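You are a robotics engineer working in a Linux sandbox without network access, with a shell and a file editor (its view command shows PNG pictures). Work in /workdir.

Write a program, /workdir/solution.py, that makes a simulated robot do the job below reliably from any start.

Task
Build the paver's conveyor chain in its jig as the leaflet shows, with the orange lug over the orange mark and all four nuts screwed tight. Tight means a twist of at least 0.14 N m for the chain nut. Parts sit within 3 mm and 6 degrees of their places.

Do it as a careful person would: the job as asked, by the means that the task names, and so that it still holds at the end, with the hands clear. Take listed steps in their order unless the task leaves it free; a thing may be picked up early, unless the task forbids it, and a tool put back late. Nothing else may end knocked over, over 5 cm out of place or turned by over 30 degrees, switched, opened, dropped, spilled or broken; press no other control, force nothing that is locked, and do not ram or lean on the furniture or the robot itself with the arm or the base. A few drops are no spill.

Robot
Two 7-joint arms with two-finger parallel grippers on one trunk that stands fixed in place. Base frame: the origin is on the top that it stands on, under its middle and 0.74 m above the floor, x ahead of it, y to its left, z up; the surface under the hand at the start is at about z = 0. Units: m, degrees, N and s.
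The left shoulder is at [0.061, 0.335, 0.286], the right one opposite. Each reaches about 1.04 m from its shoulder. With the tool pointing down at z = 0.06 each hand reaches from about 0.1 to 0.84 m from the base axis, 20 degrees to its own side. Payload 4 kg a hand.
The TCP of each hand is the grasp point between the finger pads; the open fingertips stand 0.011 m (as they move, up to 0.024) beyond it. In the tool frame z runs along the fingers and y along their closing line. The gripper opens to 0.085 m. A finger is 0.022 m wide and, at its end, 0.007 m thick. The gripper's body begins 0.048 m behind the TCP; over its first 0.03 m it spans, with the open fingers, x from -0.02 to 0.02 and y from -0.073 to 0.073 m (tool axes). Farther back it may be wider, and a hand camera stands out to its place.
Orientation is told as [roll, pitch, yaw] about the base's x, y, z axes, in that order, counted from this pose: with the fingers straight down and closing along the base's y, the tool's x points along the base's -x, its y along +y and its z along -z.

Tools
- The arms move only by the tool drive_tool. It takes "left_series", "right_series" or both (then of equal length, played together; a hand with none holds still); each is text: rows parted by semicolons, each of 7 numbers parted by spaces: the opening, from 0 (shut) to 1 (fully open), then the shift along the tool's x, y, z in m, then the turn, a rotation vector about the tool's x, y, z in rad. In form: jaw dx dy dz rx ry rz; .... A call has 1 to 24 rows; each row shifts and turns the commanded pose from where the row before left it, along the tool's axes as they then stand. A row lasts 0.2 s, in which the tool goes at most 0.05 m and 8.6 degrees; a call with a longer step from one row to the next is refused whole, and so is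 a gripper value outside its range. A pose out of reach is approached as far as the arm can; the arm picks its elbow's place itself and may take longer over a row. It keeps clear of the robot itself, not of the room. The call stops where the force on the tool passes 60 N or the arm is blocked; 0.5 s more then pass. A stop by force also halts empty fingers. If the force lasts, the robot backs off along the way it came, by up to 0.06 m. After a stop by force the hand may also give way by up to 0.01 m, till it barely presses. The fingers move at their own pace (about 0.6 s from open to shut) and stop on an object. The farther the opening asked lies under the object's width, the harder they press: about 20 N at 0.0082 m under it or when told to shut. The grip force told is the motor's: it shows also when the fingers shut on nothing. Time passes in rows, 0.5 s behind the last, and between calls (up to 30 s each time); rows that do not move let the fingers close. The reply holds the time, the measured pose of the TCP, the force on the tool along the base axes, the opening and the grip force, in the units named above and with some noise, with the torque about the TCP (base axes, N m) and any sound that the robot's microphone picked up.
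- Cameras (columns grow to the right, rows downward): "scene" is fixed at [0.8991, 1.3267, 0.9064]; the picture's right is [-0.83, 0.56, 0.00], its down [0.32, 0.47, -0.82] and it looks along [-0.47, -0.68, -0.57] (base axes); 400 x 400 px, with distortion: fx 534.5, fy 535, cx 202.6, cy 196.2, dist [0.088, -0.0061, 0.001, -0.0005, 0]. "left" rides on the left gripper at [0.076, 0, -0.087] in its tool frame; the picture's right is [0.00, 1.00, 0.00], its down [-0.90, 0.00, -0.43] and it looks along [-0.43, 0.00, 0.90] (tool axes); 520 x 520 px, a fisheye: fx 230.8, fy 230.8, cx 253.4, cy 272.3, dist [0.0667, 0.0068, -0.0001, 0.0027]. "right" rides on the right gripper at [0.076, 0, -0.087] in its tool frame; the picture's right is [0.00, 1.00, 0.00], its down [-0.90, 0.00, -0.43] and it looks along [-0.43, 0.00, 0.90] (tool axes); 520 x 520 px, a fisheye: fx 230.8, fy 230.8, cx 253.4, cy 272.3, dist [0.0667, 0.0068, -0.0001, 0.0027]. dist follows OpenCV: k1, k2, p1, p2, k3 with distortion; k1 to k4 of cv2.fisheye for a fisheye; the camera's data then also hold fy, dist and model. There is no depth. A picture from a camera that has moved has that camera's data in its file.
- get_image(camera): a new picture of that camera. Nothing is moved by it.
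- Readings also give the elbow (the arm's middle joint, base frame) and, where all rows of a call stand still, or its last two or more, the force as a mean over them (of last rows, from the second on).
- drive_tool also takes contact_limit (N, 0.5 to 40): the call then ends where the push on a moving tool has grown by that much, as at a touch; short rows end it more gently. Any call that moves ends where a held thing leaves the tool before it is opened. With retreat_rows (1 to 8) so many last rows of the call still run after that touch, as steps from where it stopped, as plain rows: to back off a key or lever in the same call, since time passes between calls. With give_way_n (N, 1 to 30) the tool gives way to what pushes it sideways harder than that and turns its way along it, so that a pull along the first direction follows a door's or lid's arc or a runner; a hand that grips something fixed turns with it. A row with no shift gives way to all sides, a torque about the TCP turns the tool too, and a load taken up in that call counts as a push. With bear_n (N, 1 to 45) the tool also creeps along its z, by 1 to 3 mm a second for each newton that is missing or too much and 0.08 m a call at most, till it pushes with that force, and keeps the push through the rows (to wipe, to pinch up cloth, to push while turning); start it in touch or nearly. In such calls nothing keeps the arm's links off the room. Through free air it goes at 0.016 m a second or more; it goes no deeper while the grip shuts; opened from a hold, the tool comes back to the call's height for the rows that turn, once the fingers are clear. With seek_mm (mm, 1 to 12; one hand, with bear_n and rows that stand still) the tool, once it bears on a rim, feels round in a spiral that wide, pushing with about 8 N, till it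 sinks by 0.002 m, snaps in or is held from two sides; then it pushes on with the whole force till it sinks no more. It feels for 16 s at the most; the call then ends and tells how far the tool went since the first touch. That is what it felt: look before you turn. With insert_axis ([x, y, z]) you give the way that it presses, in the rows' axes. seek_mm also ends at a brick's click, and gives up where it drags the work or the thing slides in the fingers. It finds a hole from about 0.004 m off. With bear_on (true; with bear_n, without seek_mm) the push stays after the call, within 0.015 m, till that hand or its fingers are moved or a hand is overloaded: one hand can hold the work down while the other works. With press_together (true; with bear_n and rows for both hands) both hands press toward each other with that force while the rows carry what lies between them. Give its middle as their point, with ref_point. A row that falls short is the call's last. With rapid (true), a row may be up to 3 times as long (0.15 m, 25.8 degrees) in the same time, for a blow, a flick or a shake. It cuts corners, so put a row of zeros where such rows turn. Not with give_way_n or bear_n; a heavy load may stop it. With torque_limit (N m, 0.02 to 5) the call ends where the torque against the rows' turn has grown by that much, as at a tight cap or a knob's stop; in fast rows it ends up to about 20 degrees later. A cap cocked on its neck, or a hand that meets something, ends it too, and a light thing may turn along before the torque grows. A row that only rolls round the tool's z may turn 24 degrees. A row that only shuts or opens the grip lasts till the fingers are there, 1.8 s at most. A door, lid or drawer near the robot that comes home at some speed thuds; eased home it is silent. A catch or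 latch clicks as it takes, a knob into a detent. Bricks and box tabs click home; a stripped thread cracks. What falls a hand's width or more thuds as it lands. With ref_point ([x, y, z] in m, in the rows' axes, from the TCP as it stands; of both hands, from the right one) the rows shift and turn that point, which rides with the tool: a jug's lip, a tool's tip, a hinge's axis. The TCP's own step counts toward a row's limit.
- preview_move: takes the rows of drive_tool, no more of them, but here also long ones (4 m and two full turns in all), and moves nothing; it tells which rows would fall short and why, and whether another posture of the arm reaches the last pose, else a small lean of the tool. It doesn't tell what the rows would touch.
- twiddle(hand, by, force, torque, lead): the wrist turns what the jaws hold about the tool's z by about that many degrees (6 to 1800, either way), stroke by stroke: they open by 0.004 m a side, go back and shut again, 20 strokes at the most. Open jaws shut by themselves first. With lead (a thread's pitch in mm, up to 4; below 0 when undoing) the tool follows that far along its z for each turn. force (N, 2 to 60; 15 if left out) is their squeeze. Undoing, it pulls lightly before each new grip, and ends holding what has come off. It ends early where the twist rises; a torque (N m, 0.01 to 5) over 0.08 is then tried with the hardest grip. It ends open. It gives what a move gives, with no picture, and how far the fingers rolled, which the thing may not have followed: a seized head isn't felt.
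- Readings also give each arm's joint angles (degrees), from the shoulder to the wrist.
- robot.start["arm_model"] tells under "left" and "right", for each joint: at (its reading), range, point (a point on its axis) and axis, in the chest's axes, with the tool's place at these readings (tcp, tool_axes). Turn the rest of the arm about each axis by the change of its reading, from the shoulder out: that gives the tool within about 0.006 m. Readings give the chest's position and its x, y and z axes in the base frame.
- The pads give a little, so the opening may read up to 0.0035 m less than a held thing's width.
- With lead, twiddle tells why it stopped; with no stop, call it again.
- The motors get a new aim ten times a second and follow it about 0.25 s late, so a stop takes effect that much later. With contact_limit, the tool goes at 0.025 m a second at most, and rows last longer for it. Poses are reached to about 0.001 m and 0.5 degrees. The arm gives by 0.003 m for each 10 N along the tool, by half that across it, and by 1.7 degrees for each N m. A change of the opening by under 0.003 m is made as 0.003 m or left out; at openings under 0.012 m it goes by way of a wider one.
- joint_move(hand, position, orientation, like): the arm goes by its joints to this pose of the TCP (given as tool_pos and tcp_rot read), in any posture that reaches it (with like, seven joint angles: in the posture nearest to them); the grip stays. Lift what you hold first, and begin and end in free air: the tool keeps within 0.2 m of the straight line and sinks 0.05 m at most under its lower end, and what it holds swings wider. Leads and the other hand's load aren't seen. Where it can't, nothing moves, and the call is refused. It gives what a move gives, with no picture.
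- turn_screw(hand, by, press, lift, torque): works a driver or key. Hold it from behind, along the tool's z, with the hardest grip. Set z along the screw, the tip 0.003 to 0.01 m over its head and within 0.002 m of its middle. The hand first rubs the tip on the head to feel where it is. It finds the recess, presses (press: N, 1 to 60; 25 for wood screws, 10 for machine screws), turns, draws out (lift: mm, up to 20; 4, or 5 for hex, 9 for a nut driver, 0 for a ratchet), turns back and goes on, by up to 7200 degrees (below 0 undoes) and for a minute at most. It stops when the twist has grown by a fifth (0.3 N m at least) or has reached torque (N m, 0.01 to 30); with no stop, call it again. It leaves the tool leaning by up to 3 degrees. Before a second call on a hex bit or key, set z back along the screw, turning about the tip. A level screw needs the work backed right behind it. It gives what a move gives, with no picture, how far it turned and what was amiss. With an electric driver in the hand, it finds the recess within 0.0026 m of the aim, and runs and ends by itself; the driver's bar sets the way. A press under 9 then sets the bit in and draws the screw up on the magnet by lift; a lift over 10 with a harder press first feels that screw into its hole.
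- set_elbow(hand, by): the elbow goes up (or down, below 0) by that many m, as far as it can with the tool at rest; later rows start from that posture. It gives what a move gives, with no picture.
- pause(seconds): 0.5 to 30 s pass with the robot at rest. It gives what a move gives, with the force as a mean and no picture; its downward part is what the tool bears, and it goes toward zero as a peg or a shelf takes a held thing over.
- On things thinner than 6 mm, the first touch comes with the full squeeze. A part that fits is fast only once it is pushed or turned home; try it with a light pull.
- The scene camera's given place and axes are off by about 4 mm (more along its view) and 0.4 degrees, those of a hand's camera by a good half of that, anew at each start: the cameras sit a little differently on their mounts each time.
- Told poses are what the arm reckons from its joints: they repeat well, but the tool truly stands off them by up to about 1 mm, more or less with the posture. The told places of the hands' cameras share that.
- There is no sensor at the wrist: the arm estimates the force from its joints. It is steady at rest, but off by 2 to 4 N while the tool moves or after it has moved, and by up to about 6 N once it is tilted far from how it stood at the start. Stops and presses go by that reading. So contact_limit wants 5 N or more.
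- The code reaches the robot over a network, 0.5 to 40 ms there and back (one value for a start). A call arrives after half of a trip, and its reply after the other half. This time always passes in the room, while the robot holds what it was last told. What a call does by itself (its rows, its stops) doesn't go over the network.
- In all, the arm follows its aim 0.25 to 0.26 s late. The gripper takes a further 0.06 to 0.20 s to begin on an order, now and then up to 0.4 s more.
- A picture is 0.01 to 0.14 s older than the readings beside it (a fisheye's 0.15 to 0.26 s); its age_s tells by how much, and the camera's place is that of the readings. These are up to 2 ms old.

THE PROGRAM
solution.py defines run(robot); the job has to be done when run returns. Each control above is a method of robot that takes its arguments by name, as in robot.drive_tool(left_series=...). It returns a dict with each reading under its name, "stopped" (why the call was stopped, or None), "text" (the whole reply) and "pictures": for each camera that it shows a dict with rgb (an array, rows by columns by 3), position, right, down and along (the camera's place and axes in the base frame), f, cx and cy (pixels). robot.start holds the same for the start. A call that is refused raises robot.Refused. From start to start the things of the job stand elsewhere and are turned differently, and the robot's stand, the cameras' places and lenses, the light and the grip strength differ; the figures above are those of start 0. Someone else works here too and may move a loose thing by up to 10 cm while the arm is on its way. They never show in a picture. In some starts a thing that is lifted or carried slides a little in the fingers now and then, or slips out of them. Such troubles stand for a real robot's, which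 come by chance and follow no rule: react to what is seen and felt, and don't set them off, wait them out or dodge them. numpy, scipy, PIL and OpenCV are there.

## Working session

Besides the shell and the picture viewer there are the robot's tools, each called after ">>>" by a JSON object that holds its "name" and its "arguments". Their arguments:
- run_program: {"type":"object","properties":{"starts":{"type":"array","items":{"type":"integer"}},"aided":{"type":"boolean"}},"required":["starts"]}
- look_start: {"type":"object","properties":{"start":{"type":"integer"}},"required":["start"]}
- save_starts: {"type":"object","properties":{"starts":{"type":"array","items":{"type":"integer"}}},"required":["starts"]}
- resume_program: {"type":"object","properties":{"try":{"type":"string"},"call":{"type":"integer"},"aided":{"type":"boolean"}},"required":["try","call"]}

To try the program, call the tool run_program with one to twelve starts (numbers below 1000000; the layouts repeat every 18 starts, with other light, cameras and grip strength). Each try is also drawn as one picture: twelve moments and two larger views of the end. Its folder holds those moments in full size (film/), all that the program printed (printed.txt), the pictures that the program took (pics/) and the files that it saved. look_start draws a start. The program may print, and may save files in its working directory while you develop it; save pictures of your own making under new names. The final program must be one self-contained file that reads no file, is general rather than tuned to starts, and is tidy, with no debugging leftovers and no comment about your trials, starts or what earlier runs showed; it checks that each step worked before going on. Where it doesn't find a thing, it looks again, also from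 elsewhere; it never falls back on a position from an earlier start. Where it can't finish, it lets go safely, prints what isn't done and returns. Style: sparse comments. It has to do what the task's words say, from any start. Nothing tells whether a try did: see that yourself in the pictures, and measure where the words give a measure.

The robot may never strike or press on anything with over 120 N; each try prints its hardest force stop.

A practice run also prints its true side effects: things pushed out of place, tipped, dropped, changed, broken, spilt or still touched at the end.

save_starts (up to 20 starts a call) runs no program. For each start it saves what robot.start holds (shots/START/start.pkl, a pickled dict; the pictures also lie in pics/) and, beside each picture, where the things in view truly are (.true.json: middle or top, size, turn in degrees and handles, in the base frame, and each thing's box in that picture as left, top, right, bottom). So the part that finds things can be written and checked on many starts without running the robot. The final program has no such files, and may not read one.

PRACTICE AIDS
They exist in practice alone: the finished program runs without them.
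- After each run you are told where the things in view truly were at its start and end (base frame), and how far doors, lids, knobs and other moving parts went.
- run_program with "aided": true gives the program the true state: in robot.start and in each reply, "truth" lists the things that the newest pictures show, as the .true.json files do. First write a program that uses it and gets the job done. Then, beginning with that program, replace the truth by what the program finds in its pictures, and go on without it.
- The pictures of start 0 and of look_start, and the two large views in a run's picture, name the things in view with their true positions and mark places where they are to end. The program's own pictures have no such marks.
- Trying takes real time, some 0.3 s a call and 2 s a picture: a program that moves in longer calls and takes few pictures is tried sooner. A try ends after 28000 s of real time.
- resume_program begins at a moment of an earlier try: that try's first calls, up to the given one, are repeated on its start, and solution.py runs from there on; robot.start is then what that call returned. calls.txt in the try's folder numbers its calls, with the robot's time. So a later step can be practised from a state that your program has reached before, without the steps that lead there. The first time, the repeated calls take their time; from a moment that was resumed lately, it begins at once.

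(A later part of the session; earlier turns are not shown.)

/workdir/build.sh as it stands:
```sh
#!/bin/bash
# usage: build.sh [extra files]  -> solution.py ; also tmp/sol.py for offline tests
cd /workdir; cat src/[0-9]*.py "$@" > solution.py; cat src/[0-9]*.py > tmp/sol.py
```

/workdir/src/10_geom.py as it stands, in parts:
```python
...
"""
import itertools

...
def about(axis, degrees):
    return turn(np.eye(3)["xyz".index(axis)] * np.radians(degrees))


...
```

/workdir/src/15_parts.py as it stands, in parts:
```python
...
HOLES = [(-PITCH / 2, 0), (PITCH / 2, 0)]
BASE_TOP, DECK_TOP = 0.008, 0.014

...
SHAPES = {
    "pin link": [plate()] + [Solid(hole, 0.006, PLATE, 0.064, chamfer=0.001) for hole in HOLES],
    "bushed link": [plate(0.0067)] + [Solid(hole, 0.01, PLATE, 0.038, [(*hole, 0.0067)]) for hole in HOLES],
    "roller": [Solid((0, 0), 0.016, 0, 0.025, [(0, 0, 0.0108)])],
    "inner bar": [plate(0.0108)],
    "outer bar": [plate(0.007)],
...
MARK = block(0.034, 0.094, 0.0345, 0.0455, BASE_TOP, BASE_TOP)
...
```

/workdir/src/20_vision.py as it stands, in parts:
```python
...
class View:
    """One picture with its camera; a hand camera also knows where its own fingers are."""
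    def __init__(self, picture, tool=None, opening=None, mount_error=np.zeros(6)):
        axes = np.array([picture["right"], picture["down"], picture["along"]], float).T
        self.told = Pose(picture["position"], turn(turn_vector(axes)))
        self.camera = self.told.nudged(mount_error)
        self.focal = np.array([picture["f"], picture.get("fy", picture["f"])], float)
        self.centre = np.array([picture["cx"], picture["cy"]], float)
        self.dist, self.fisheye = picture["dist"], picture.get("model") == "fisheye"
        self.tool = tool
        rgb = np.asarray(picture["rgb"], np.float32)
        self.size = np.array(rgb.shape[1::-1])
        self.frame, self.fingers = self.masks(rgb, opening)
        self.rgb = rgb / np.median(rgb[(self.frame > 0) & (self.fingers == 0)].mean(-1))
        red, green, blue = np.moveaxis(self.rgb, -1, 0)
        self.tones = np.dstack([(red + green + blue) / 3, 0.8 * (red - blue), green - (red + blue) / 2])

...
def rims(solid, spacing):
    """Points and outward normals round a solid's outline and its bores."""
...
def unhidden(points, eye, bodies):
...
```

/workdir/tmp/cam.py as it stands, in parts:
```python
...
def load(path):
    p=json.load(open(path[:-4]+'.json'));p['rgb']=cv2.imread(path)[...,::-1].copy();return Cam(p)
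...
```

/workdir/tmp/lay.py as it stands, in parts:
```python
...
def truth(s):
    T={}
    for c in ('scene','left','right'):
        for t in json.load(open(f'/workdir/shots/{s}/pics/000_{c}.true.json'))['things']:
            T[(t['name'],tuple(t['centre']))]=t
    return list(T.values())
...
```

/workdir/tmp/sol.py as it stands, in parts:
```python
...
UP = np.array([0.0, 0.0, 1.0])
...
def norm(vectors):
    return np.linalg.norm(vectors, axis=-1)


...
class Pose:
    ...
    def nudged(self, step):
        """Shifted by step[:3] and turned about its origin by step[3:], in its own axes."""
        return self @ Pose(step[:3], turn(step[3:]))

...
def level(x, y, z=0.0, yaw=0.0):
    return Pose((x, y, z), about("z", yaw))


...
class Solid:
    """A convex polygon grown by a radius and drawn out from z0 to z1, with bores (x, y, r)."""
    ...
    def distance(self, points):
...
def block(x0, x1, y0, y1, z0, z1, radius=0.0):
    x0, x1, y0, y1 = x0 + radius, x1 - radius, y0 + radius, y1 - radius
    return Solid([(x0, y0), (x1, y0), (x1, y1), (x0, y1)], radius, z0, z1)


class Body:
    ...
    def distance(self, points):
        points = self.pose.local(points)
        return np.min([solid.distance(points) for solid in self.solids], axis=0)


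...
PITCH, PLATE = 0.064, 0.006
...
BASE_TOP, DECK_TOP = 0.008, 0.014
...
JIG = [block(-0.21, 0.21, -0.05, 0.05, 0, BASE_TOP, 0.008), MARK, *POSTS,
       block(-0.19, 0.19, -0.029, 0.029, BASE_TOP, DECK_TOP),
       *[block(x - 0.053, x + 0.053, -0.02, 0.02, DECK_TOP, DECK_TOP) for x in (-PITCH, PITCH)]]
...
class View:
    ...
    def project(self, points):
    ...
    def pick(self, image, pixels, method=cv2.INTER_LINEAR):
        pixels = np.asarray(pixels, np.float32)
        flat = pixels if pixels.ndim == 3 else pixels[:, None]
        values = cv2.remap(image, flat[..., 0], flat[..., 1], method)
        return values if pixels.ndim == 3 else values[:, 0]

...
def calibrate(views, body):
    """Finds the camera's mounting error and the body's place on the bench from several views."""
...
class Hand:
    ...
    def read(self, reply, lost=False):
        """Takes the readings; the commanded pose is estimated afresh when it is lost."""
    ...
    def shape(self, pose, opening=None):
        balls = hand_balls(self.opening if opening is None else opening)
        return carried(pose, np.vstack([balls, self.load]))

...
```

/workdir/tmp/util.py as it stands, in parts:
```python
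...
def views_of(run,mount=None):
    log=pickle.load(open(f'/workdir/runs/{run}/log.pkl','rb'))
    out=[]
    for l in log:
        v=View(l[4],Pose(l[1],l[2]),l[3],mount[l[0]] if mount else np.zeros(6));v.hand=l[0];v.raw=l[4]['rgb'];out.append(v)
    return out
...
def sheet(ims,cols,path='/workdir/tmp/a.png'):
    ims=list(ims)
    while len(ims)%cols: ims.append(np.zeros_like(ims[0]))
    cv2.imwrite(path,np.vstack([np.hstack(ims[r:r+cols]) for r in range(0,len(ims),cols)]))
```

View /workdir/tmp/lay.png

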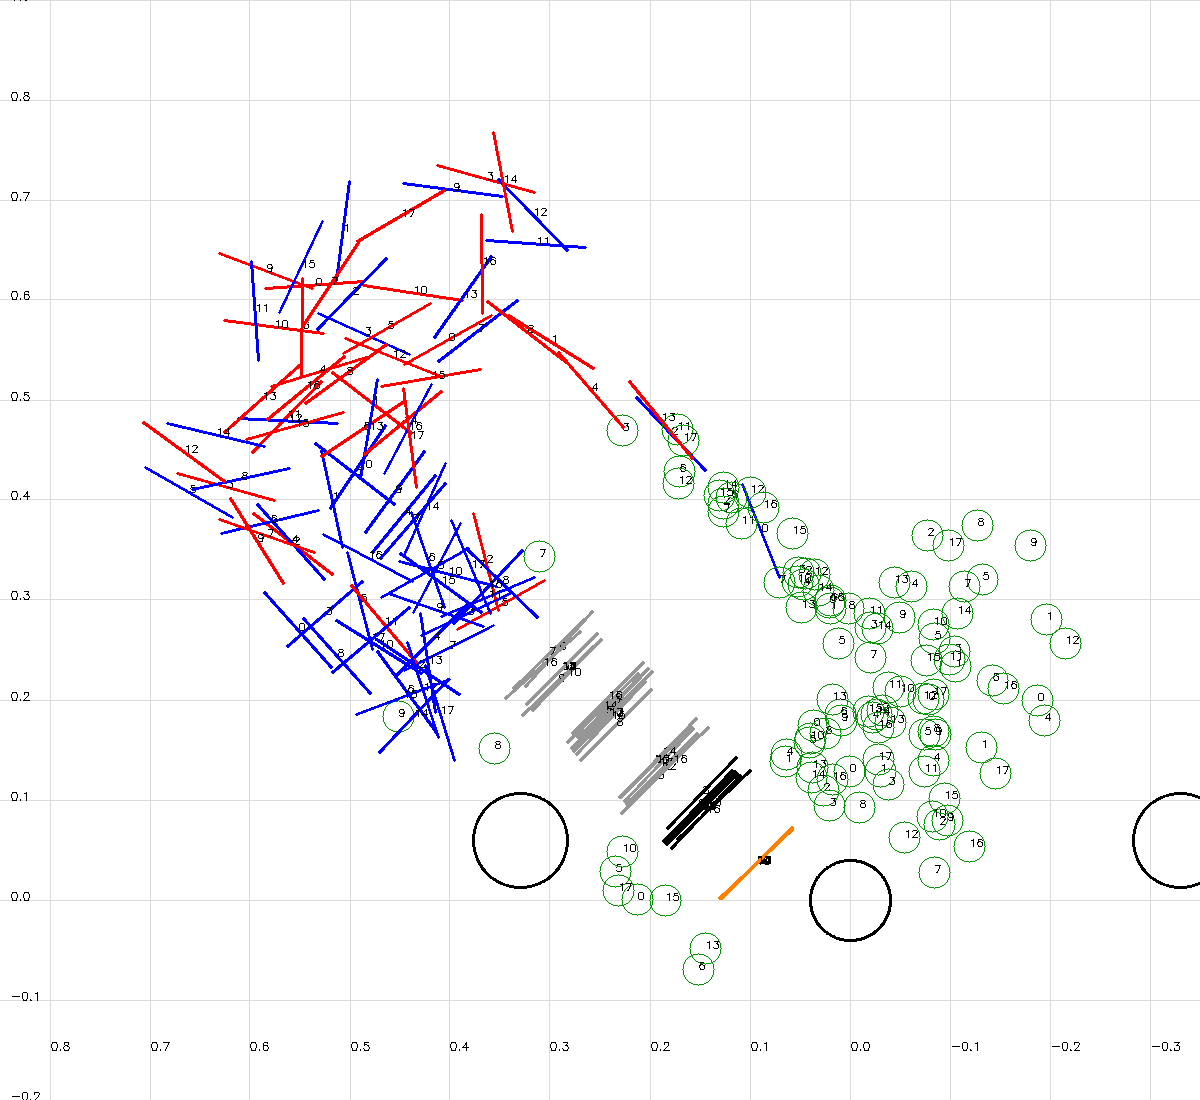

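```bash
cd /workdir/tmp && cat > v1.py <<'E'
from util import *
V=views_of('007_start13')
sheet([V[i].raw[...,::-1] for i in (0,1,4,5,6,7,8,9,10)],3)
E
python v1.py
```

```text
(no output)
```

View /workdir/tmp/a.png

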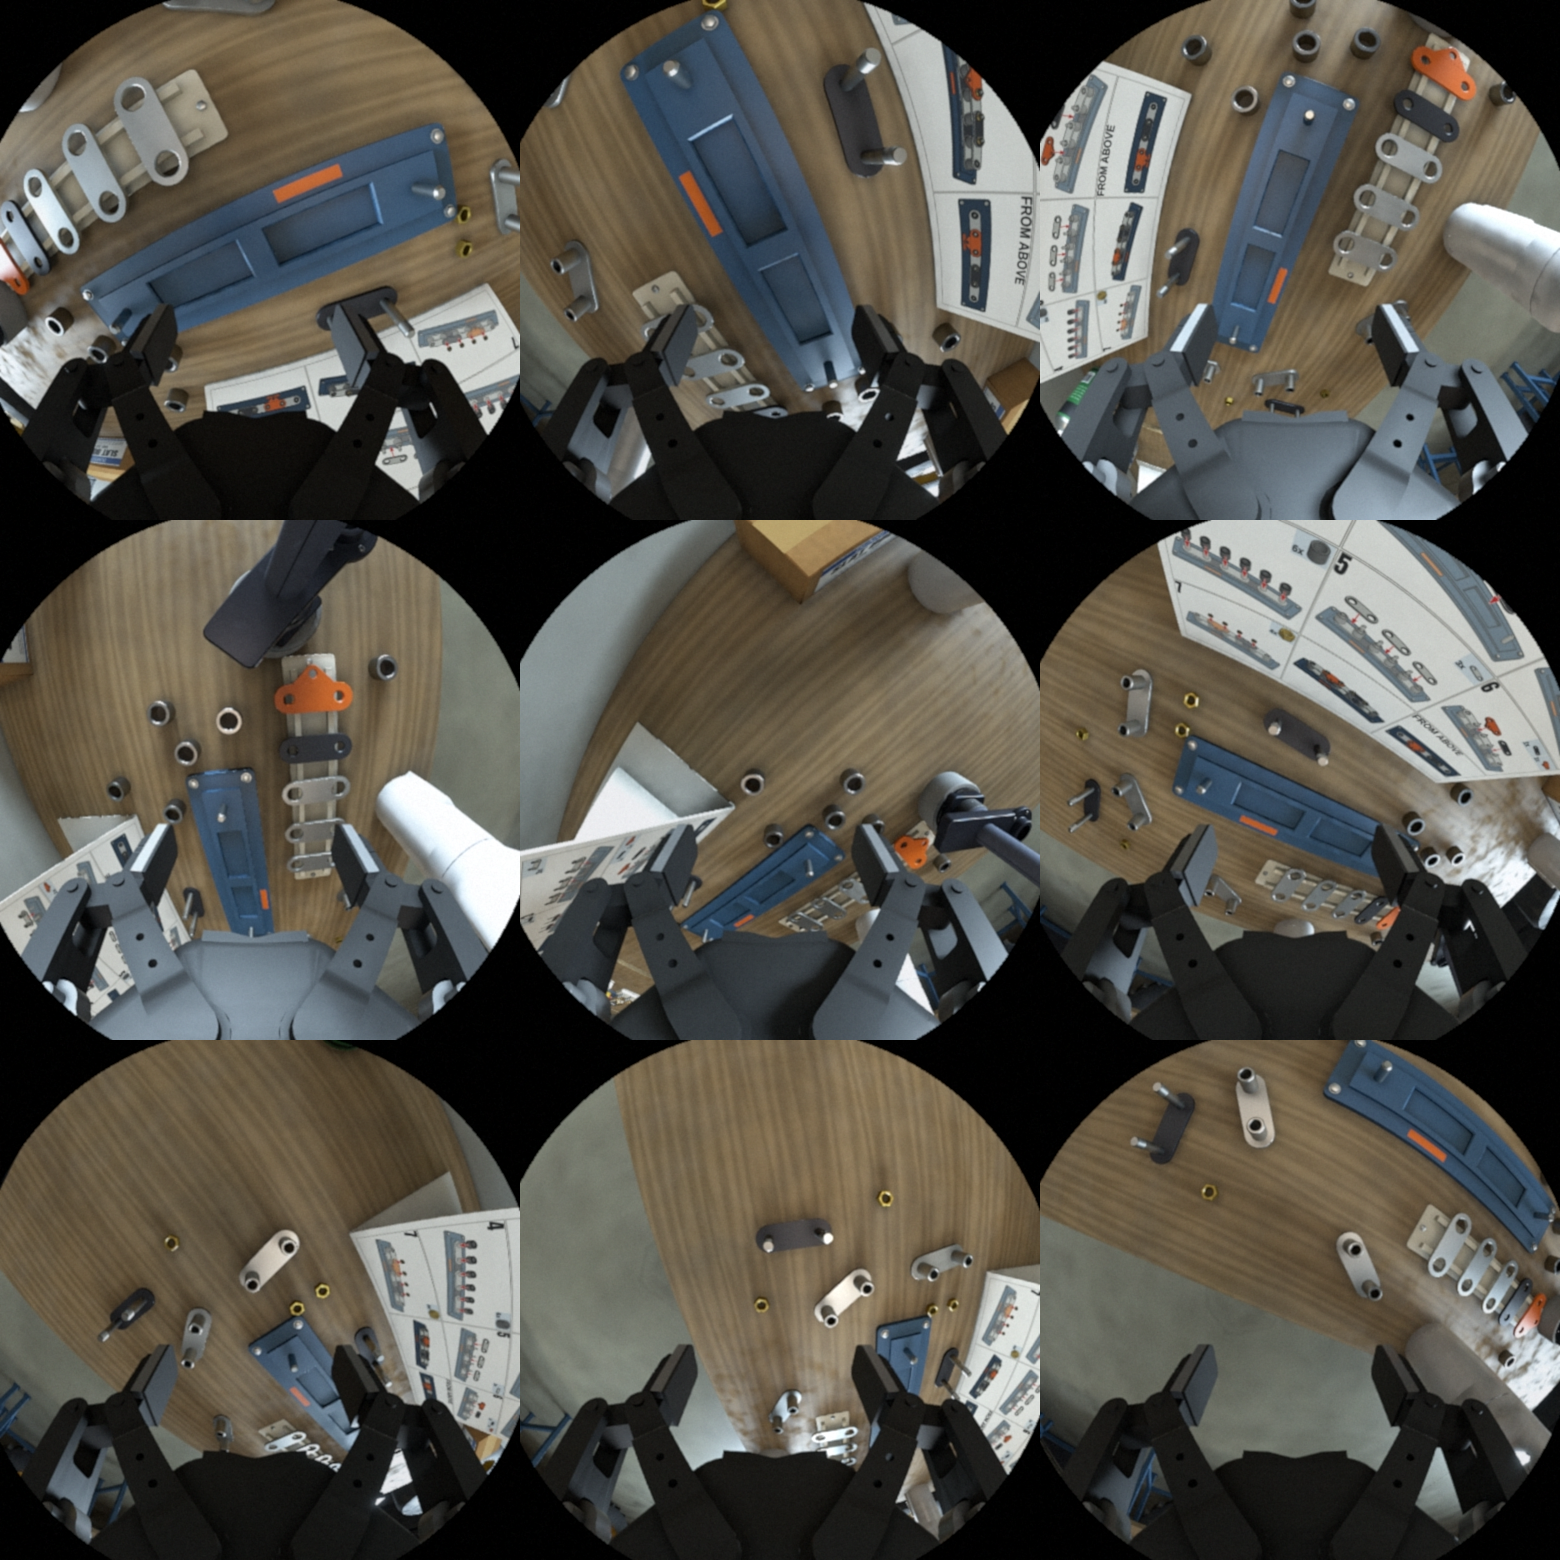

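```bash
cd /workdir/tmp && cat > v2.py <<'E'
from util import *
import sol
sol.JIG[:]=[block(-0.21, 0.21, -0.05, 0.05, 0, BASE_TOP, 0.008), block(0.0335, 0.094, 0.033, 0.0445, BASE_TOP, BASE_TOP),
  *[Solid((side * 2.5 * PITCH, 0), 0.006, DECK_TOP, 0.05, chamfer=0.001) for side in (-1, 1)],
       block(-0.1855, 0.1855, -0.028, 0.028, BASE_TOP, DECK_TOP),
       *[block(x - 0.0524, x + 0.0524, -0.0203, 0.0203, DECK_TOP, DECK_TOP) for x in (-PITCH, PITCH)]]
ims=[]
for run in ('007_start1','007_start4'):
    V=views_of(run)
    m,J,s=calibrate(V[11:15],Body(JIG,level(.35,.2157,0,45)))
    V[15].camera=V[15].told.nudged(m)
    for v in (V[15],V[11]):
        u,w=np.meshgrid(np.arange(-.36,.04,.0003),np.arange(.20,.07,-.0003))
        P=J(np.dstack([u,w,np.full_like(u,.013)]))
        im=v.pick(v.raw,v.project(P),cv2.INTER_CUBIC)[...,::-1].copy()
        for a in np.arange(-.35,.04,.05): cv2.putText(im,f'|{a:.2f}',(int((a+.36)/.0003),15),0,.5,(255,255,255))
        for a in np.arange(.08,.2,.02): cv2.putText(im,f'_{a:.2f}',(0,int((.2-a)/.0003)),0,.5,(255,255,255))
        ims.append(im)
sheet(ims[:3],1)
E
python v2.py
```

```text
(no output)
```

View /workdir/tmp/a.png

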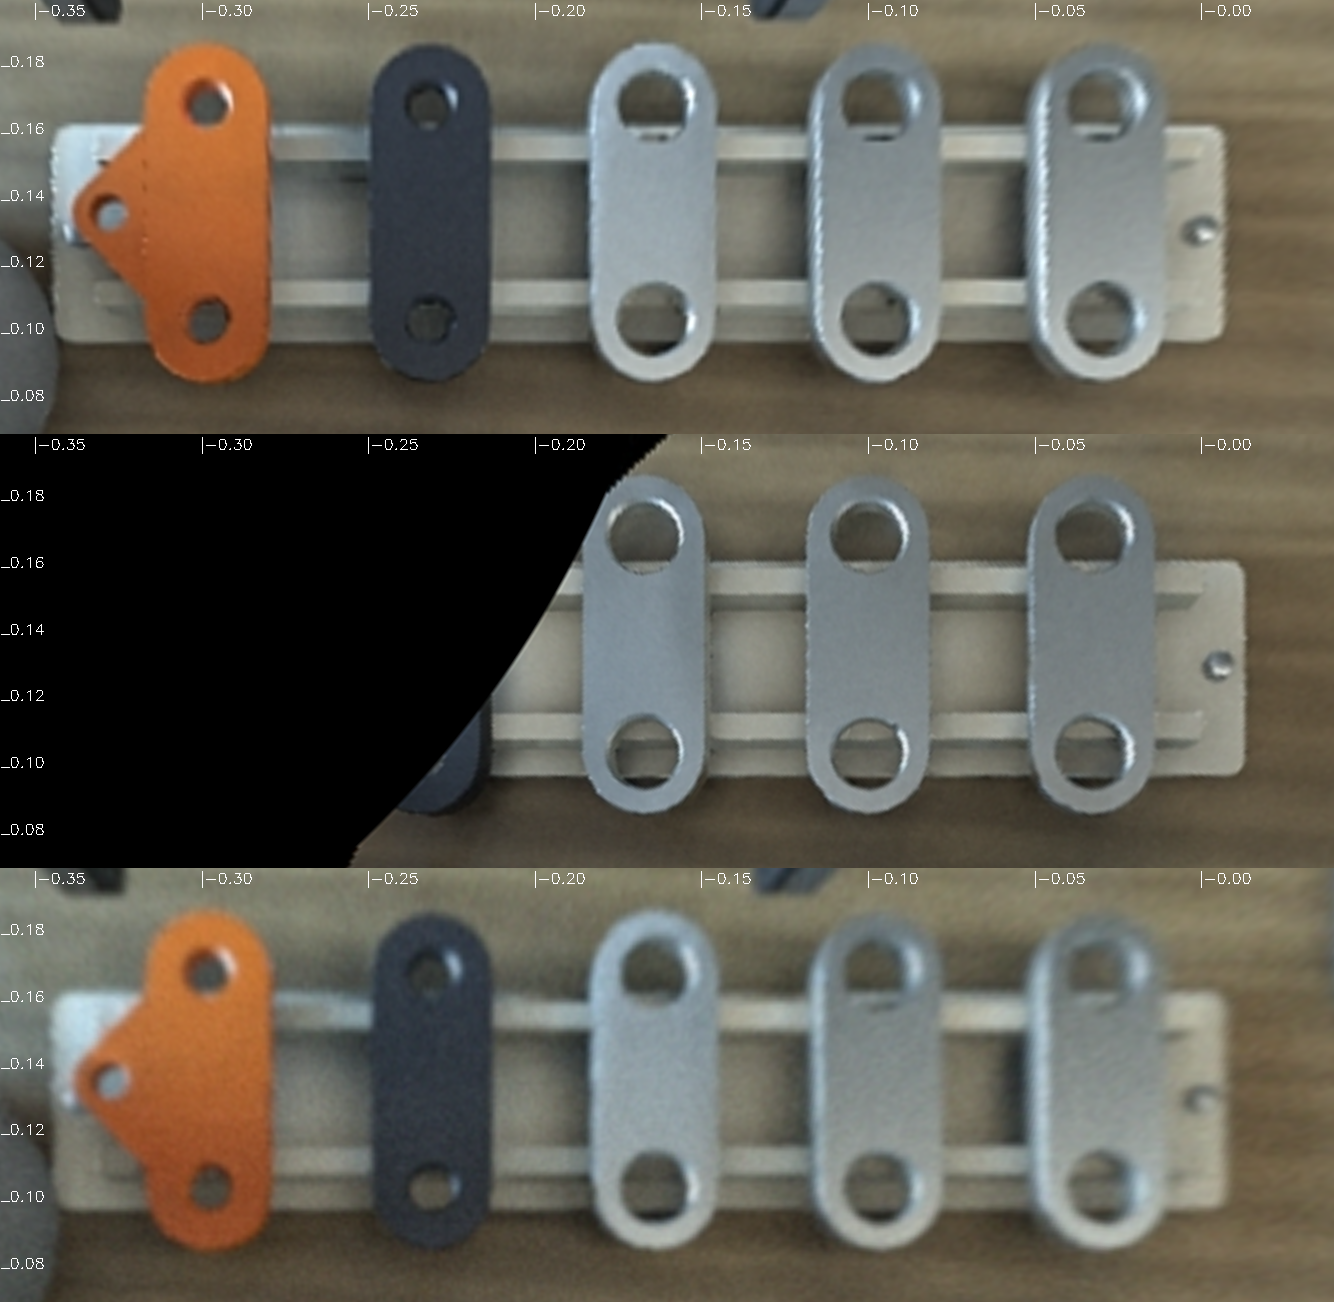

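```bash
cd /workdir && python - <<'E'
s=open('src/15_parts.py').read()
i=s.index('MARK =')
s=s[:i]+'''MARK = block(0.0335, 0.094, 0.033, 0.0445, BASE_TOP, BASE_TOP)
POSTS = [Solid((side * 2.5 * PITCH, 0), 0.006, DECK_TOP, 0.05, chamfer=0.001) for side in (-1, 1)]
JIG = [block(-0.21, 0.21, -0.05, 0.05, 0, BASE_TOP, 0.008), MARK, *POSTS,
       block(-0.1855, 0.1855, -0.028, 0.028, BASE_TOP, DECK_TOP),
       *[block(x - 0.0524, x + 0.0524, -0.0203, 0.0203, DECK_TOP, DECK_TOP) for x in (-PITCH, PITCH)]]
'''
open('src/15_parts.py','w').write(s)
E
cat > src/25_find.py <<'E'

# ---------------------------------------------------------------- finding things

class Chart:
    """A grid over the bench on which pictures are laid flat; rows run along y, columns along x."""

    def __init__(self, low, high, cell):
        self.low, self.cell = np.array(low[:2], float), cell
        self.blocks = np.ceil((np.array(high[:2]) - self.low) / cell / 8).astype(int)

    def place(self, column, row):
        return self.low + self.cell * np.stack([column, row], -1)

    def enlarged(self, coarse):
        return cv2.resize(coarse.astype(np.float32), None, fx=8, fy=8)

    def lay(self, view, image, z):
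        """The image as it falls on the plane at height z, and how well each place is seen."""
        flat = self.place(*np.meshgrid(*[np.arange(count) * 8 + 3.5 for count in self.blocks]))
        points = np.dstack([flat, np.full(flat.shape[:2], z)])
        pixels = self.enlarged(view.project(points))
        sight = view.camera.p - points
        quality = self.enlarged((sight[..., 2] / norm(sight)) ** 2 / norm(sight) ** 3)
        return view.pick(image, pixels), quality * view.pick(view.open, pixels, cv2.INTER_NEAREST)

    def blend(self, views, z, measure):
        total, weight = 0, 1e-6
        for view in views:
            values, quality = measure(view, z)
            total, weight = total + values * quality[..., None], weight + quality[..., None]
        return total / weight

    def tint(self, views, z, test):
        """The share of the views in which each place passes a colour test."""
        def passes(view, z):
            rgb, quality = self.lay(view, view.rgb, z)
            return test(rgb)[..., None], np.sign(quality)
        return self.blend(views, z, passes)[..., 0].astype(np.float32)

    def grain(self, views, z):
        """Edge directions as (cos, sin) of twice their angle, shorter where the edge is faint."""
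        def directions(view, z):
            tones, quality = self.lay(view, view.tones, z)
            gx, gy = (cv2.Sobel(tones, -1, dx, 1 - dx, scale=1.25e-4 / self.cell) for dx in (1, 0))
            xx, yy, xy = (gx * gx).sum(-1), (gy * gy).sum(-1), (gx * gy).sum(-1)
            power = xx + yy + (0.025 + 0.015 * tones[..., 0]) ** 2
            return np.dstack([xx - yy, 2 * xy]) / power[..., None], quality
        return self.blend(views, z, directions)

    def outline_score(self, grain, points, normals):
        half = int(np.abs(points).max() / self.cell) + 3
        kernel = np.zeros((2 * half + 1, 2 * half + 1, 2), np.float32)
        columns, rows = np.round(points / self.cell).astype(int).T + half
        nx, ny = normals.T
        np.add.at(kernel, (rows, columns), np.column_stack([nx * nx - ny * ny, 2 * nx * ny]) / len(points))
        kernel = cv2.GaussianBlur(kernel, (3, 3), 0.6)
        return sum(cv2.filter2D(grain[..., k], -1, kernel[..., k], borderType=cv2.BORDER_CONSTANT)
                   for k in (0, 1))


def blue(rgb):
    return (rgb[..., 2] > 1.45 * rgb[..., 0]) & (rgb[..., 2] > 0.25)


def orange(rgb):
    return (rgb[..., 0] > 1.45 * rgb[..., 1]) & (rgb[..., 0] > 2 * rgb[..., 2]) & (rgb[..., 0] > 0.6)


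def find_jig(views):
    """The jig's rough place from its blue base and orange mark, or None."""
    chart = Chart((-0.2, -0.8), (1.0, 0.8), 0.004)
    base, mark = chart.tint(views, DECK_TOP, blue), chart.tint(views, BASE_TOP, orange)
    offsets = np.dstack([*np.meshgrid(*[np.arange(-62, 63) * chart.cell] * 2), np.zeros((125, 125))])
    best, found = 0.35, None
    for yaw in range(0, 360, 3):
        local = level(0, 0, 0, yaw).local(offsets)
        to_base, to_mark = JIG[0].distance(local), MARK.distance(local + BASE_TOP * UP)
        inside, around, on_mark = (zone / zone.sum() for zone in
                                   (to_base <= 0, (to_base > 0) & (to_base < 0.025), to_mark < 0.006))
        score = (cv2.filter2D(base, -1, inside - around, borderType=cv2.BORDER_CONSTANT)
                 + 0.3 * cv2.filter2D(mark, -1, on_mark, borderType=cv2.BORDER_CONSTANT))
        _, top, _, (column, row) = cv2.minMaxLoc(score)
        if top > best:
            best, found = top, level(*chart.place(column, row), 0, yaw)
    return found
E
python - <<'E'
s=open('/workdir/src/20_vision.py').read()
s=s.replace('''        self.rgb = rgb / np.median(rgb[(self.frame > 0) & (self.fingers == 0)].mean(-1))
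''','''        self.open = self.frame & (1 - cv2.dilate(self.fingers, np.ones((5, 5), np.uint8)))
        self.rgb = rgb / np.median(rgb[self.open > 0].mean(-1))
''')
open('/workdir/src/20_vision.py','w').write(s)
E
./build.sh; cd tmp; cat > t1.py <<'E'
from util import *
for s in range(18):
    st=pickle.load(open(f'/workdir/shots/{s}/start.pkl','rb'))
    class Rb: start=st
    V=[View(st['pictures']['scene'])]
    for n in('left','right'):
        H=Hand(Rb,n);V.append(View(st['pictures'][n],H.pose,H.width))
    t=time.time();J=find_jig(V)
    print(s,J and (J.p*1e3,round(J.yaw)),round(time.time()-t,2))
E
python t1.py
```

```text
0 (array([348., 216.,   0.]), 45) 2.21
1 (array([344., 216.,   0.]), 45) 2.21
2 (array([344., 220.,   0.]), 45) 2.14
3 (array([352., 212.,   0.]), 48) 2.16
4 (array([336., 212.,   0.]), 45) 2.11
5 (array([352., 216.,   0.]), 45) 2.13
6 (array([352., 216.,   0.]), 45) 2.17
7 (array([352., 216.,   0.]), 45) 2.17
8 (array([352., 220.,   0.]), 45) 2.23
9 (array([348., 216.,   0.]), 45) 2.22
10 (array([348., 220.,   0.]), 45) 2.12
11 (array([348., 216.,   0.]), 45) 2.12
12 (array([352., 220.,   0.]), 45) 2.07
13 (array([348., 216.,   0.]), 45) 2.15
14 (array([356., 224.,   0.]), 45) 2.13
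15 (array([352., 220.,   0.]), 45) 2.16
16 (array([348., 216.,   0.]), 45) 1.98
17 (array([352., 220.,   0.]), 45) 2.02
```

```bash
cd /workdir && cat >> src/25_find.py <<'E'


class Part(Body):
    def __init__(self, kind, pose, score=0.0):
        super().__init__(SHAPES[kind], pose)
        self.kind, self.score = kind, score


@functools.cache
def top_rims(kind):
    """A shape's edges as seen from straight above: height, points and normals for each level."""
    levels = {}
    for solid in SHAPES[kind]:
        flat, outward = rims(solid, 0.001)
        beside = np.column_stack([flat + 3e-4 * outward, np.full(len(flat), solid.z1 - 3e-4)])
        seen = unhidden(beside, 10 * UP, [Body(SHAPES[kind])])
        levels.setdefault(solid.z1, []).append(np.hstack([flat - solid.chamfer / 2 * outward, outward])[seen])
    return [(z, *np.hsplit(np.vstack(rows), 2)) for z, rows in levels.items()]


def candidates(views, chart, kinds):
    """Places where the edges in the pictures resemble a part that stands on the bench or the rack."""
    grain = functools.cache(lambda z: chart.grain(views, z))
    for kind in kinds:
        for z in (0, RACK_TOP) if "bar" in kind else (0,):
            yaws = np.arange(0, SYMMETRY[kind], 15 if kind == "nut" else 5)
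            best, best_yaw = -1, 0
            for yaw in yaws:
                R = about("z", yaw)[:2, :2]
                scores = [chart.outline_score(grain(round(z + top, 4)), points @ R.T, normals @ R.T)
                          for top, points, normals in top_rims(kind)]
                score = 0.5 * (np.mean(scores, 0) + np.min(scores, 0))
                best_yaw, best = np.where(score > best, yaw, best_yaw), np.maximum(score, best)
            peaks = (best > 0.15) & (best == cv2.dilate(best, np.ones((11, 11))))
            for row, column in sorted(np.argwhere(peaks), key=lambda at: -best[tuple(at)])[:COUNTS[kind] + 8]:
                yield Part(kind, level(*chart.place(column, row), z, best_yaw[row, column]), best[row, column])
E
python - <<'E'
s=open('/workdir/src/10_geom.py').read()
s=s.replace("import itertools","import functools\nimport itertools")
open('/workdir/src/10_geom.py','w').write(s)
s=open('/workdir/src/15_parts.py').read()
s=s.replace("BASE_TOP, DECK_TOP = 0.008, 0.014","BASE_TOP, DECK_TOP, RACK_TOP = 0.008, 0.014, 0.013")
s=s.replace("MARK = block",'''COUNTS = {"pin link": 2, "bushed link": 3, "roller": 6, "inner bar": 3, "outer bar": 1, "lug bar": 1, "nut": 4}
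SYMMETRY = {**dict.fromkeys(SHAPES, 180), "roller": 1, "lug bar": 360, "nut": 60}
MARK = block''')
open('/workdir/src/15_parts.py','w').write(s)
E
./build.sh; cd tmp; cat > t2.py <<'E'
from util import *
from lay import truth
run=sys.argv[1]
V=views_of(run)
J=find_jig(V[:4]);print(J.p,J.yaw)
m,J,s=calibrate(V[:4],Body(JIG,J));print(m*1e3,J.p,J.yaw,s)
for v in V[:11]:v.camera=v.told.nudged(m)
t=time.time()
C=list(candidates(V[:11],Chart((-.15,-.35),(.85,.8),.00125),SHAPES));print(time.time()-t)
T=truth(int(run.split('start')[1])%18)
for k in SHAPES:
    out=[]
    for c in C:
        if c.kind!=k:continue
        d=[norm(np.array(t['centre'][:2])-c.pose.p[:2]) for t in T];i=np.argmin(d)
        out.append(f"{c.score:.2f}"+(f"{T[i]['name'][:3]}{T[i]['name'].split()[1][0]}" if d[i]<.013 else f"({c.pose.p[0]:.2f},{c.pose.p[1]:.2f})"))
    print(k,' '.join(out))
E
for r in 1 4 13; do python t2.py 007_start$r; done
```

```text
[0.35 0.22 0.  ] 45.0
[-0.12  2.09  0.47 -1.65  2.72  1.35] [0.35 0.22 0.  ] 44.950839969094915 0.8492363095283508
25.784398078918457
pin link 0.52pinl 0.41pinl 0.34busl 0.32busl 0.28busl 0.25(0.52,0.37) 0.25slal 0.24busl 0.23(0.39,0.53) 0.22(0.46,0.43)
bushed link 0.55busl 0.52busl 0.50busl 0.25(0.39,0.53) 0.24slal 0.22(0.41,0.51) 0.21(0.04,0.08) 0.20(0.61,0.49) 0.20(0.36,0.48) 0.19(0.34,0.43) 0.19(0.31,0.42)
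roller 0.81char 0.73char 0.72char 0.72char 0.65char 0.62char 0.41(0.21,0.22) 0.40(0.02,0.12) 0.39(0.17,0.26) 0.39(0.16,0.17) 0.38(0.37,0.51) 0.36(0.21,0.31) 0.36(0.25,0.26) 0.35(0.70,-0.21)
inner bar 0.59busl 0.54busl 0.52busl 0.38inns 0.38inns 0.36slal 0.35pinl 0.34pinl 0.34inns 0.33(0.40,0.26) 0.32(0.30,0.17) 0.69inns 0.68inns 0.62inns 0.50slal 0.43outs 0.42(0.18,0.20) 0.42(0.14,0.24) 0.42(0.19,0.29) 0.42(0.23,0.24) 0.38busl 0.35(0.15,-0.01)
outer bar 0.55busl 0.51busl 0.49busl 0.48pinl 0.45pinl 0.43slal 0.36(0.40,0.26) 0.36(0.30,0.17) 0.33inns 0.67slal 0.58inns 0.56inns 0.55outs 0.51inns 0.37(0.05,0.15) 0.36busl 0.35slal 0.33(0.39,0.26)
lug bar 0.52slal 0.39busl 0.36busl 0.35pinl 0.35busl 0.33pinl 0.28inns 0.27slal 0.26inns 0.79slal 0.44inns 0.42inns 0.41outs 0.39inns 0.36slal 0.32(0.05,0.15) 0.32(0.05,0.12) 0.32(0.09,0.10)
nut 0.67(0.36,0.33) 0.65(0.53,0.56) 0.63(0.59,0.47) 0.58(0.52,0.41) 0.53(0.46,0.38) 0.52(0.52,0.33) 0.50(0.24,0.05) 0.50(0.18,0.10) 0.48(0.37,0.51) 0.46(0.02,0.12) 0.46(0.70,0.51) 0.45(0.74,-0.22)
[0.35 0.21 0.  ] 45.0
[-0.8   1.72  1.33  3.19  0.44 -1.01] [0.35 0.21 0.  ] 45.05398899397945 0.844348669052124
27.384796142578125
pin link 0.53pinl 0.48pinl 0.35busl 0.33busl 0.26busl 0.25slal 0.24(0.42,0.38) 0.24(0.37,0.57) 0.23(0.52,0.37) 0.22(0.51,0.53)
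bushed link 0.53busl 0.52busl 0.45busl 0.25(0.33,0.47) 0.22busl 0.22(0.37,0.55) 0.21(0.04,0.08) 0.21slal 0.20(0.53,0.65) 0.20(0.34,0.44) 0.20(0.27,0.45)
roller 0.71char 0.70char 0.69char 0.66char 0.62char 0.61char 0.42(0.21,0.22) 0.39(0.17,0.26) 0.39(0.66,0.08) 0.39(0.02,0.12) 0.38(0.17,0.17) 0.36(0.26,0.27) 0.35(0.21,0.31) 0.34(0.34,0.54)
inner bar 0.60busl 0.54busl 0.48busl 0.43inns 0.41inns 0.37inns 0.37pinl 0.35slal 0.35pinl 0.32(0.40,0.26) 0.31(0.31,0.17) 0.68inns 0.62inns 0.59inns 0.46busl 0.46slal 0.42(0.19,0.19) 0.40(0.23,0.24) 0.40(0.19,0.29) 0.39(0.14,0.24) 0.36(0.16,-0.05) 0.35outs
outer bar 0.56busl 0.52busl 0.48pinl 0.47pinl 0.44busl 0.44slal 0.36inns 0.36(0.40,0.26) 0.35(0.31,0.17) 0.61slal 0.56inns 0.52inns 0.49inns 0.45busl 0.43outs 0.34(0.05,0.14) 0.33(0.40,0.26) 0.33(0.16,-0.05)
lug bar 0.54slal 0.39busl 0.37busl 0.36pinl 0.34pinl 0.30busl 0.30inns 0.28inns 0.28inns 0.73slal 0.43inns 0.40inns 0.37inns 0.34slal 0.33outs 0.31busl 0.30(0.05,0.14) 0.29(0.00,0.10)
nut 0.69(0.50,0.64) 0.67(0.72,0.34) 0.59(0.52,0.43) 0.55(0.30,0.47) 0.52(0.18,0.10) 0.51(0.52,0.33) 0.51(0.24,0.05) 0.50(0.46,0.38) 0.49(0.02,0.12) 0.45(0.02,0.08) 0.43(0.16,0.26) 0.42(0.39,0.59)
[0.35 0.22 0.  ] 45.0
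[ 0.21  0.85  2.01 -3.43 -3.25  1.36] [0.35 0.22 0.  ] 44.75821626683935 0.785269021987915
27.16861367225647
pin link 0.55pinl 0.48pinl 0.31busl 0.29busl 0.28busl 0.27(0.58,0.08) 0.27(0.52,0.37) 0.26(0.53,0.15) 0.24(0.49,0.18) 0.24(0.57,0.07)
bushed link 0.53busl 0.52busl 0.44busl 0.24slal 0.22slal 0.19(0.19,-0.00) 0.19(0.47,0.46) 0.19(0.60,0.36) 0.19(0.47,0.50) 0.18(0.48,0.45) 0.18(0.11,0.02)
roller 0.76char 0.71char 0.71char 0.69char 0.65char 0.60char 0.44(0.02,0.13) 0.44(0.16,0.17) 0.44(0.17,0.26) 0.43(0.21,0.22) 0.39(0.21,0.31) 0.37(0.26,0.27) 0.36(0.69,0.10) 0.35(0.63,0.37)
inner bar 0.59busl 0.56busl 0.43busl 0.39pinl 0.38inns 0.37inns 0.35(0.04,0.11) 0.34inns 0.31pinl 0.31(0.18,0.29) 0.30(0.30,0.17) 0.71inns 0.68inns 0.61inns 0.52slal 0.46outs 0.42(0.19,0.29) 0.41(0.19,-0.01) 0.41(0.23,0.24) 0.40busl 0.38(0.17,0.03) 0.38(0.19,0.20)
outer bar 0.54busl 0.52busl 0.51pinl 0.44pinl 0.43(0.04,0.11) 0.41busl 0.34inns 0.34(0.45,0.22) 0.34(0.44,0.21) 0.68slal 0.58inns 0.57inns 0.54outs 0.52inns 0.37(0.05,0.15) 0.36slal 0.34busl 0.32busl
lug bar 0.53slal 0.38busl 0.37busl 0.35pinl 0.30pinl 0.29busl 0.29inns 0.28slal 0.28slal 0.80slal 0.45inns 0.44inns 0.41inns 0.40outs 0.38slal 0.32(0.09,0.10) 0.32(0.05,0.12) 0.32(0.05,0.15)
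nut 0.63(0.40,0.57) 0.60(0.61,0.52) 0.56(0.57,0.31) 0.55(0.24,0.05) 0.55(0.46,0.38) 0.55(0.52,0.33) 0.54(0.18,0.10) 0.54(0.54,0.34) 0.46(0.02,0.13) 0.45(0.02,0.08) 0.41(0.16,0.27) 0.40char
```

```bash
cd /workdir && ./build.sh dev/e4.py && echo ok
```

```text
ok
```

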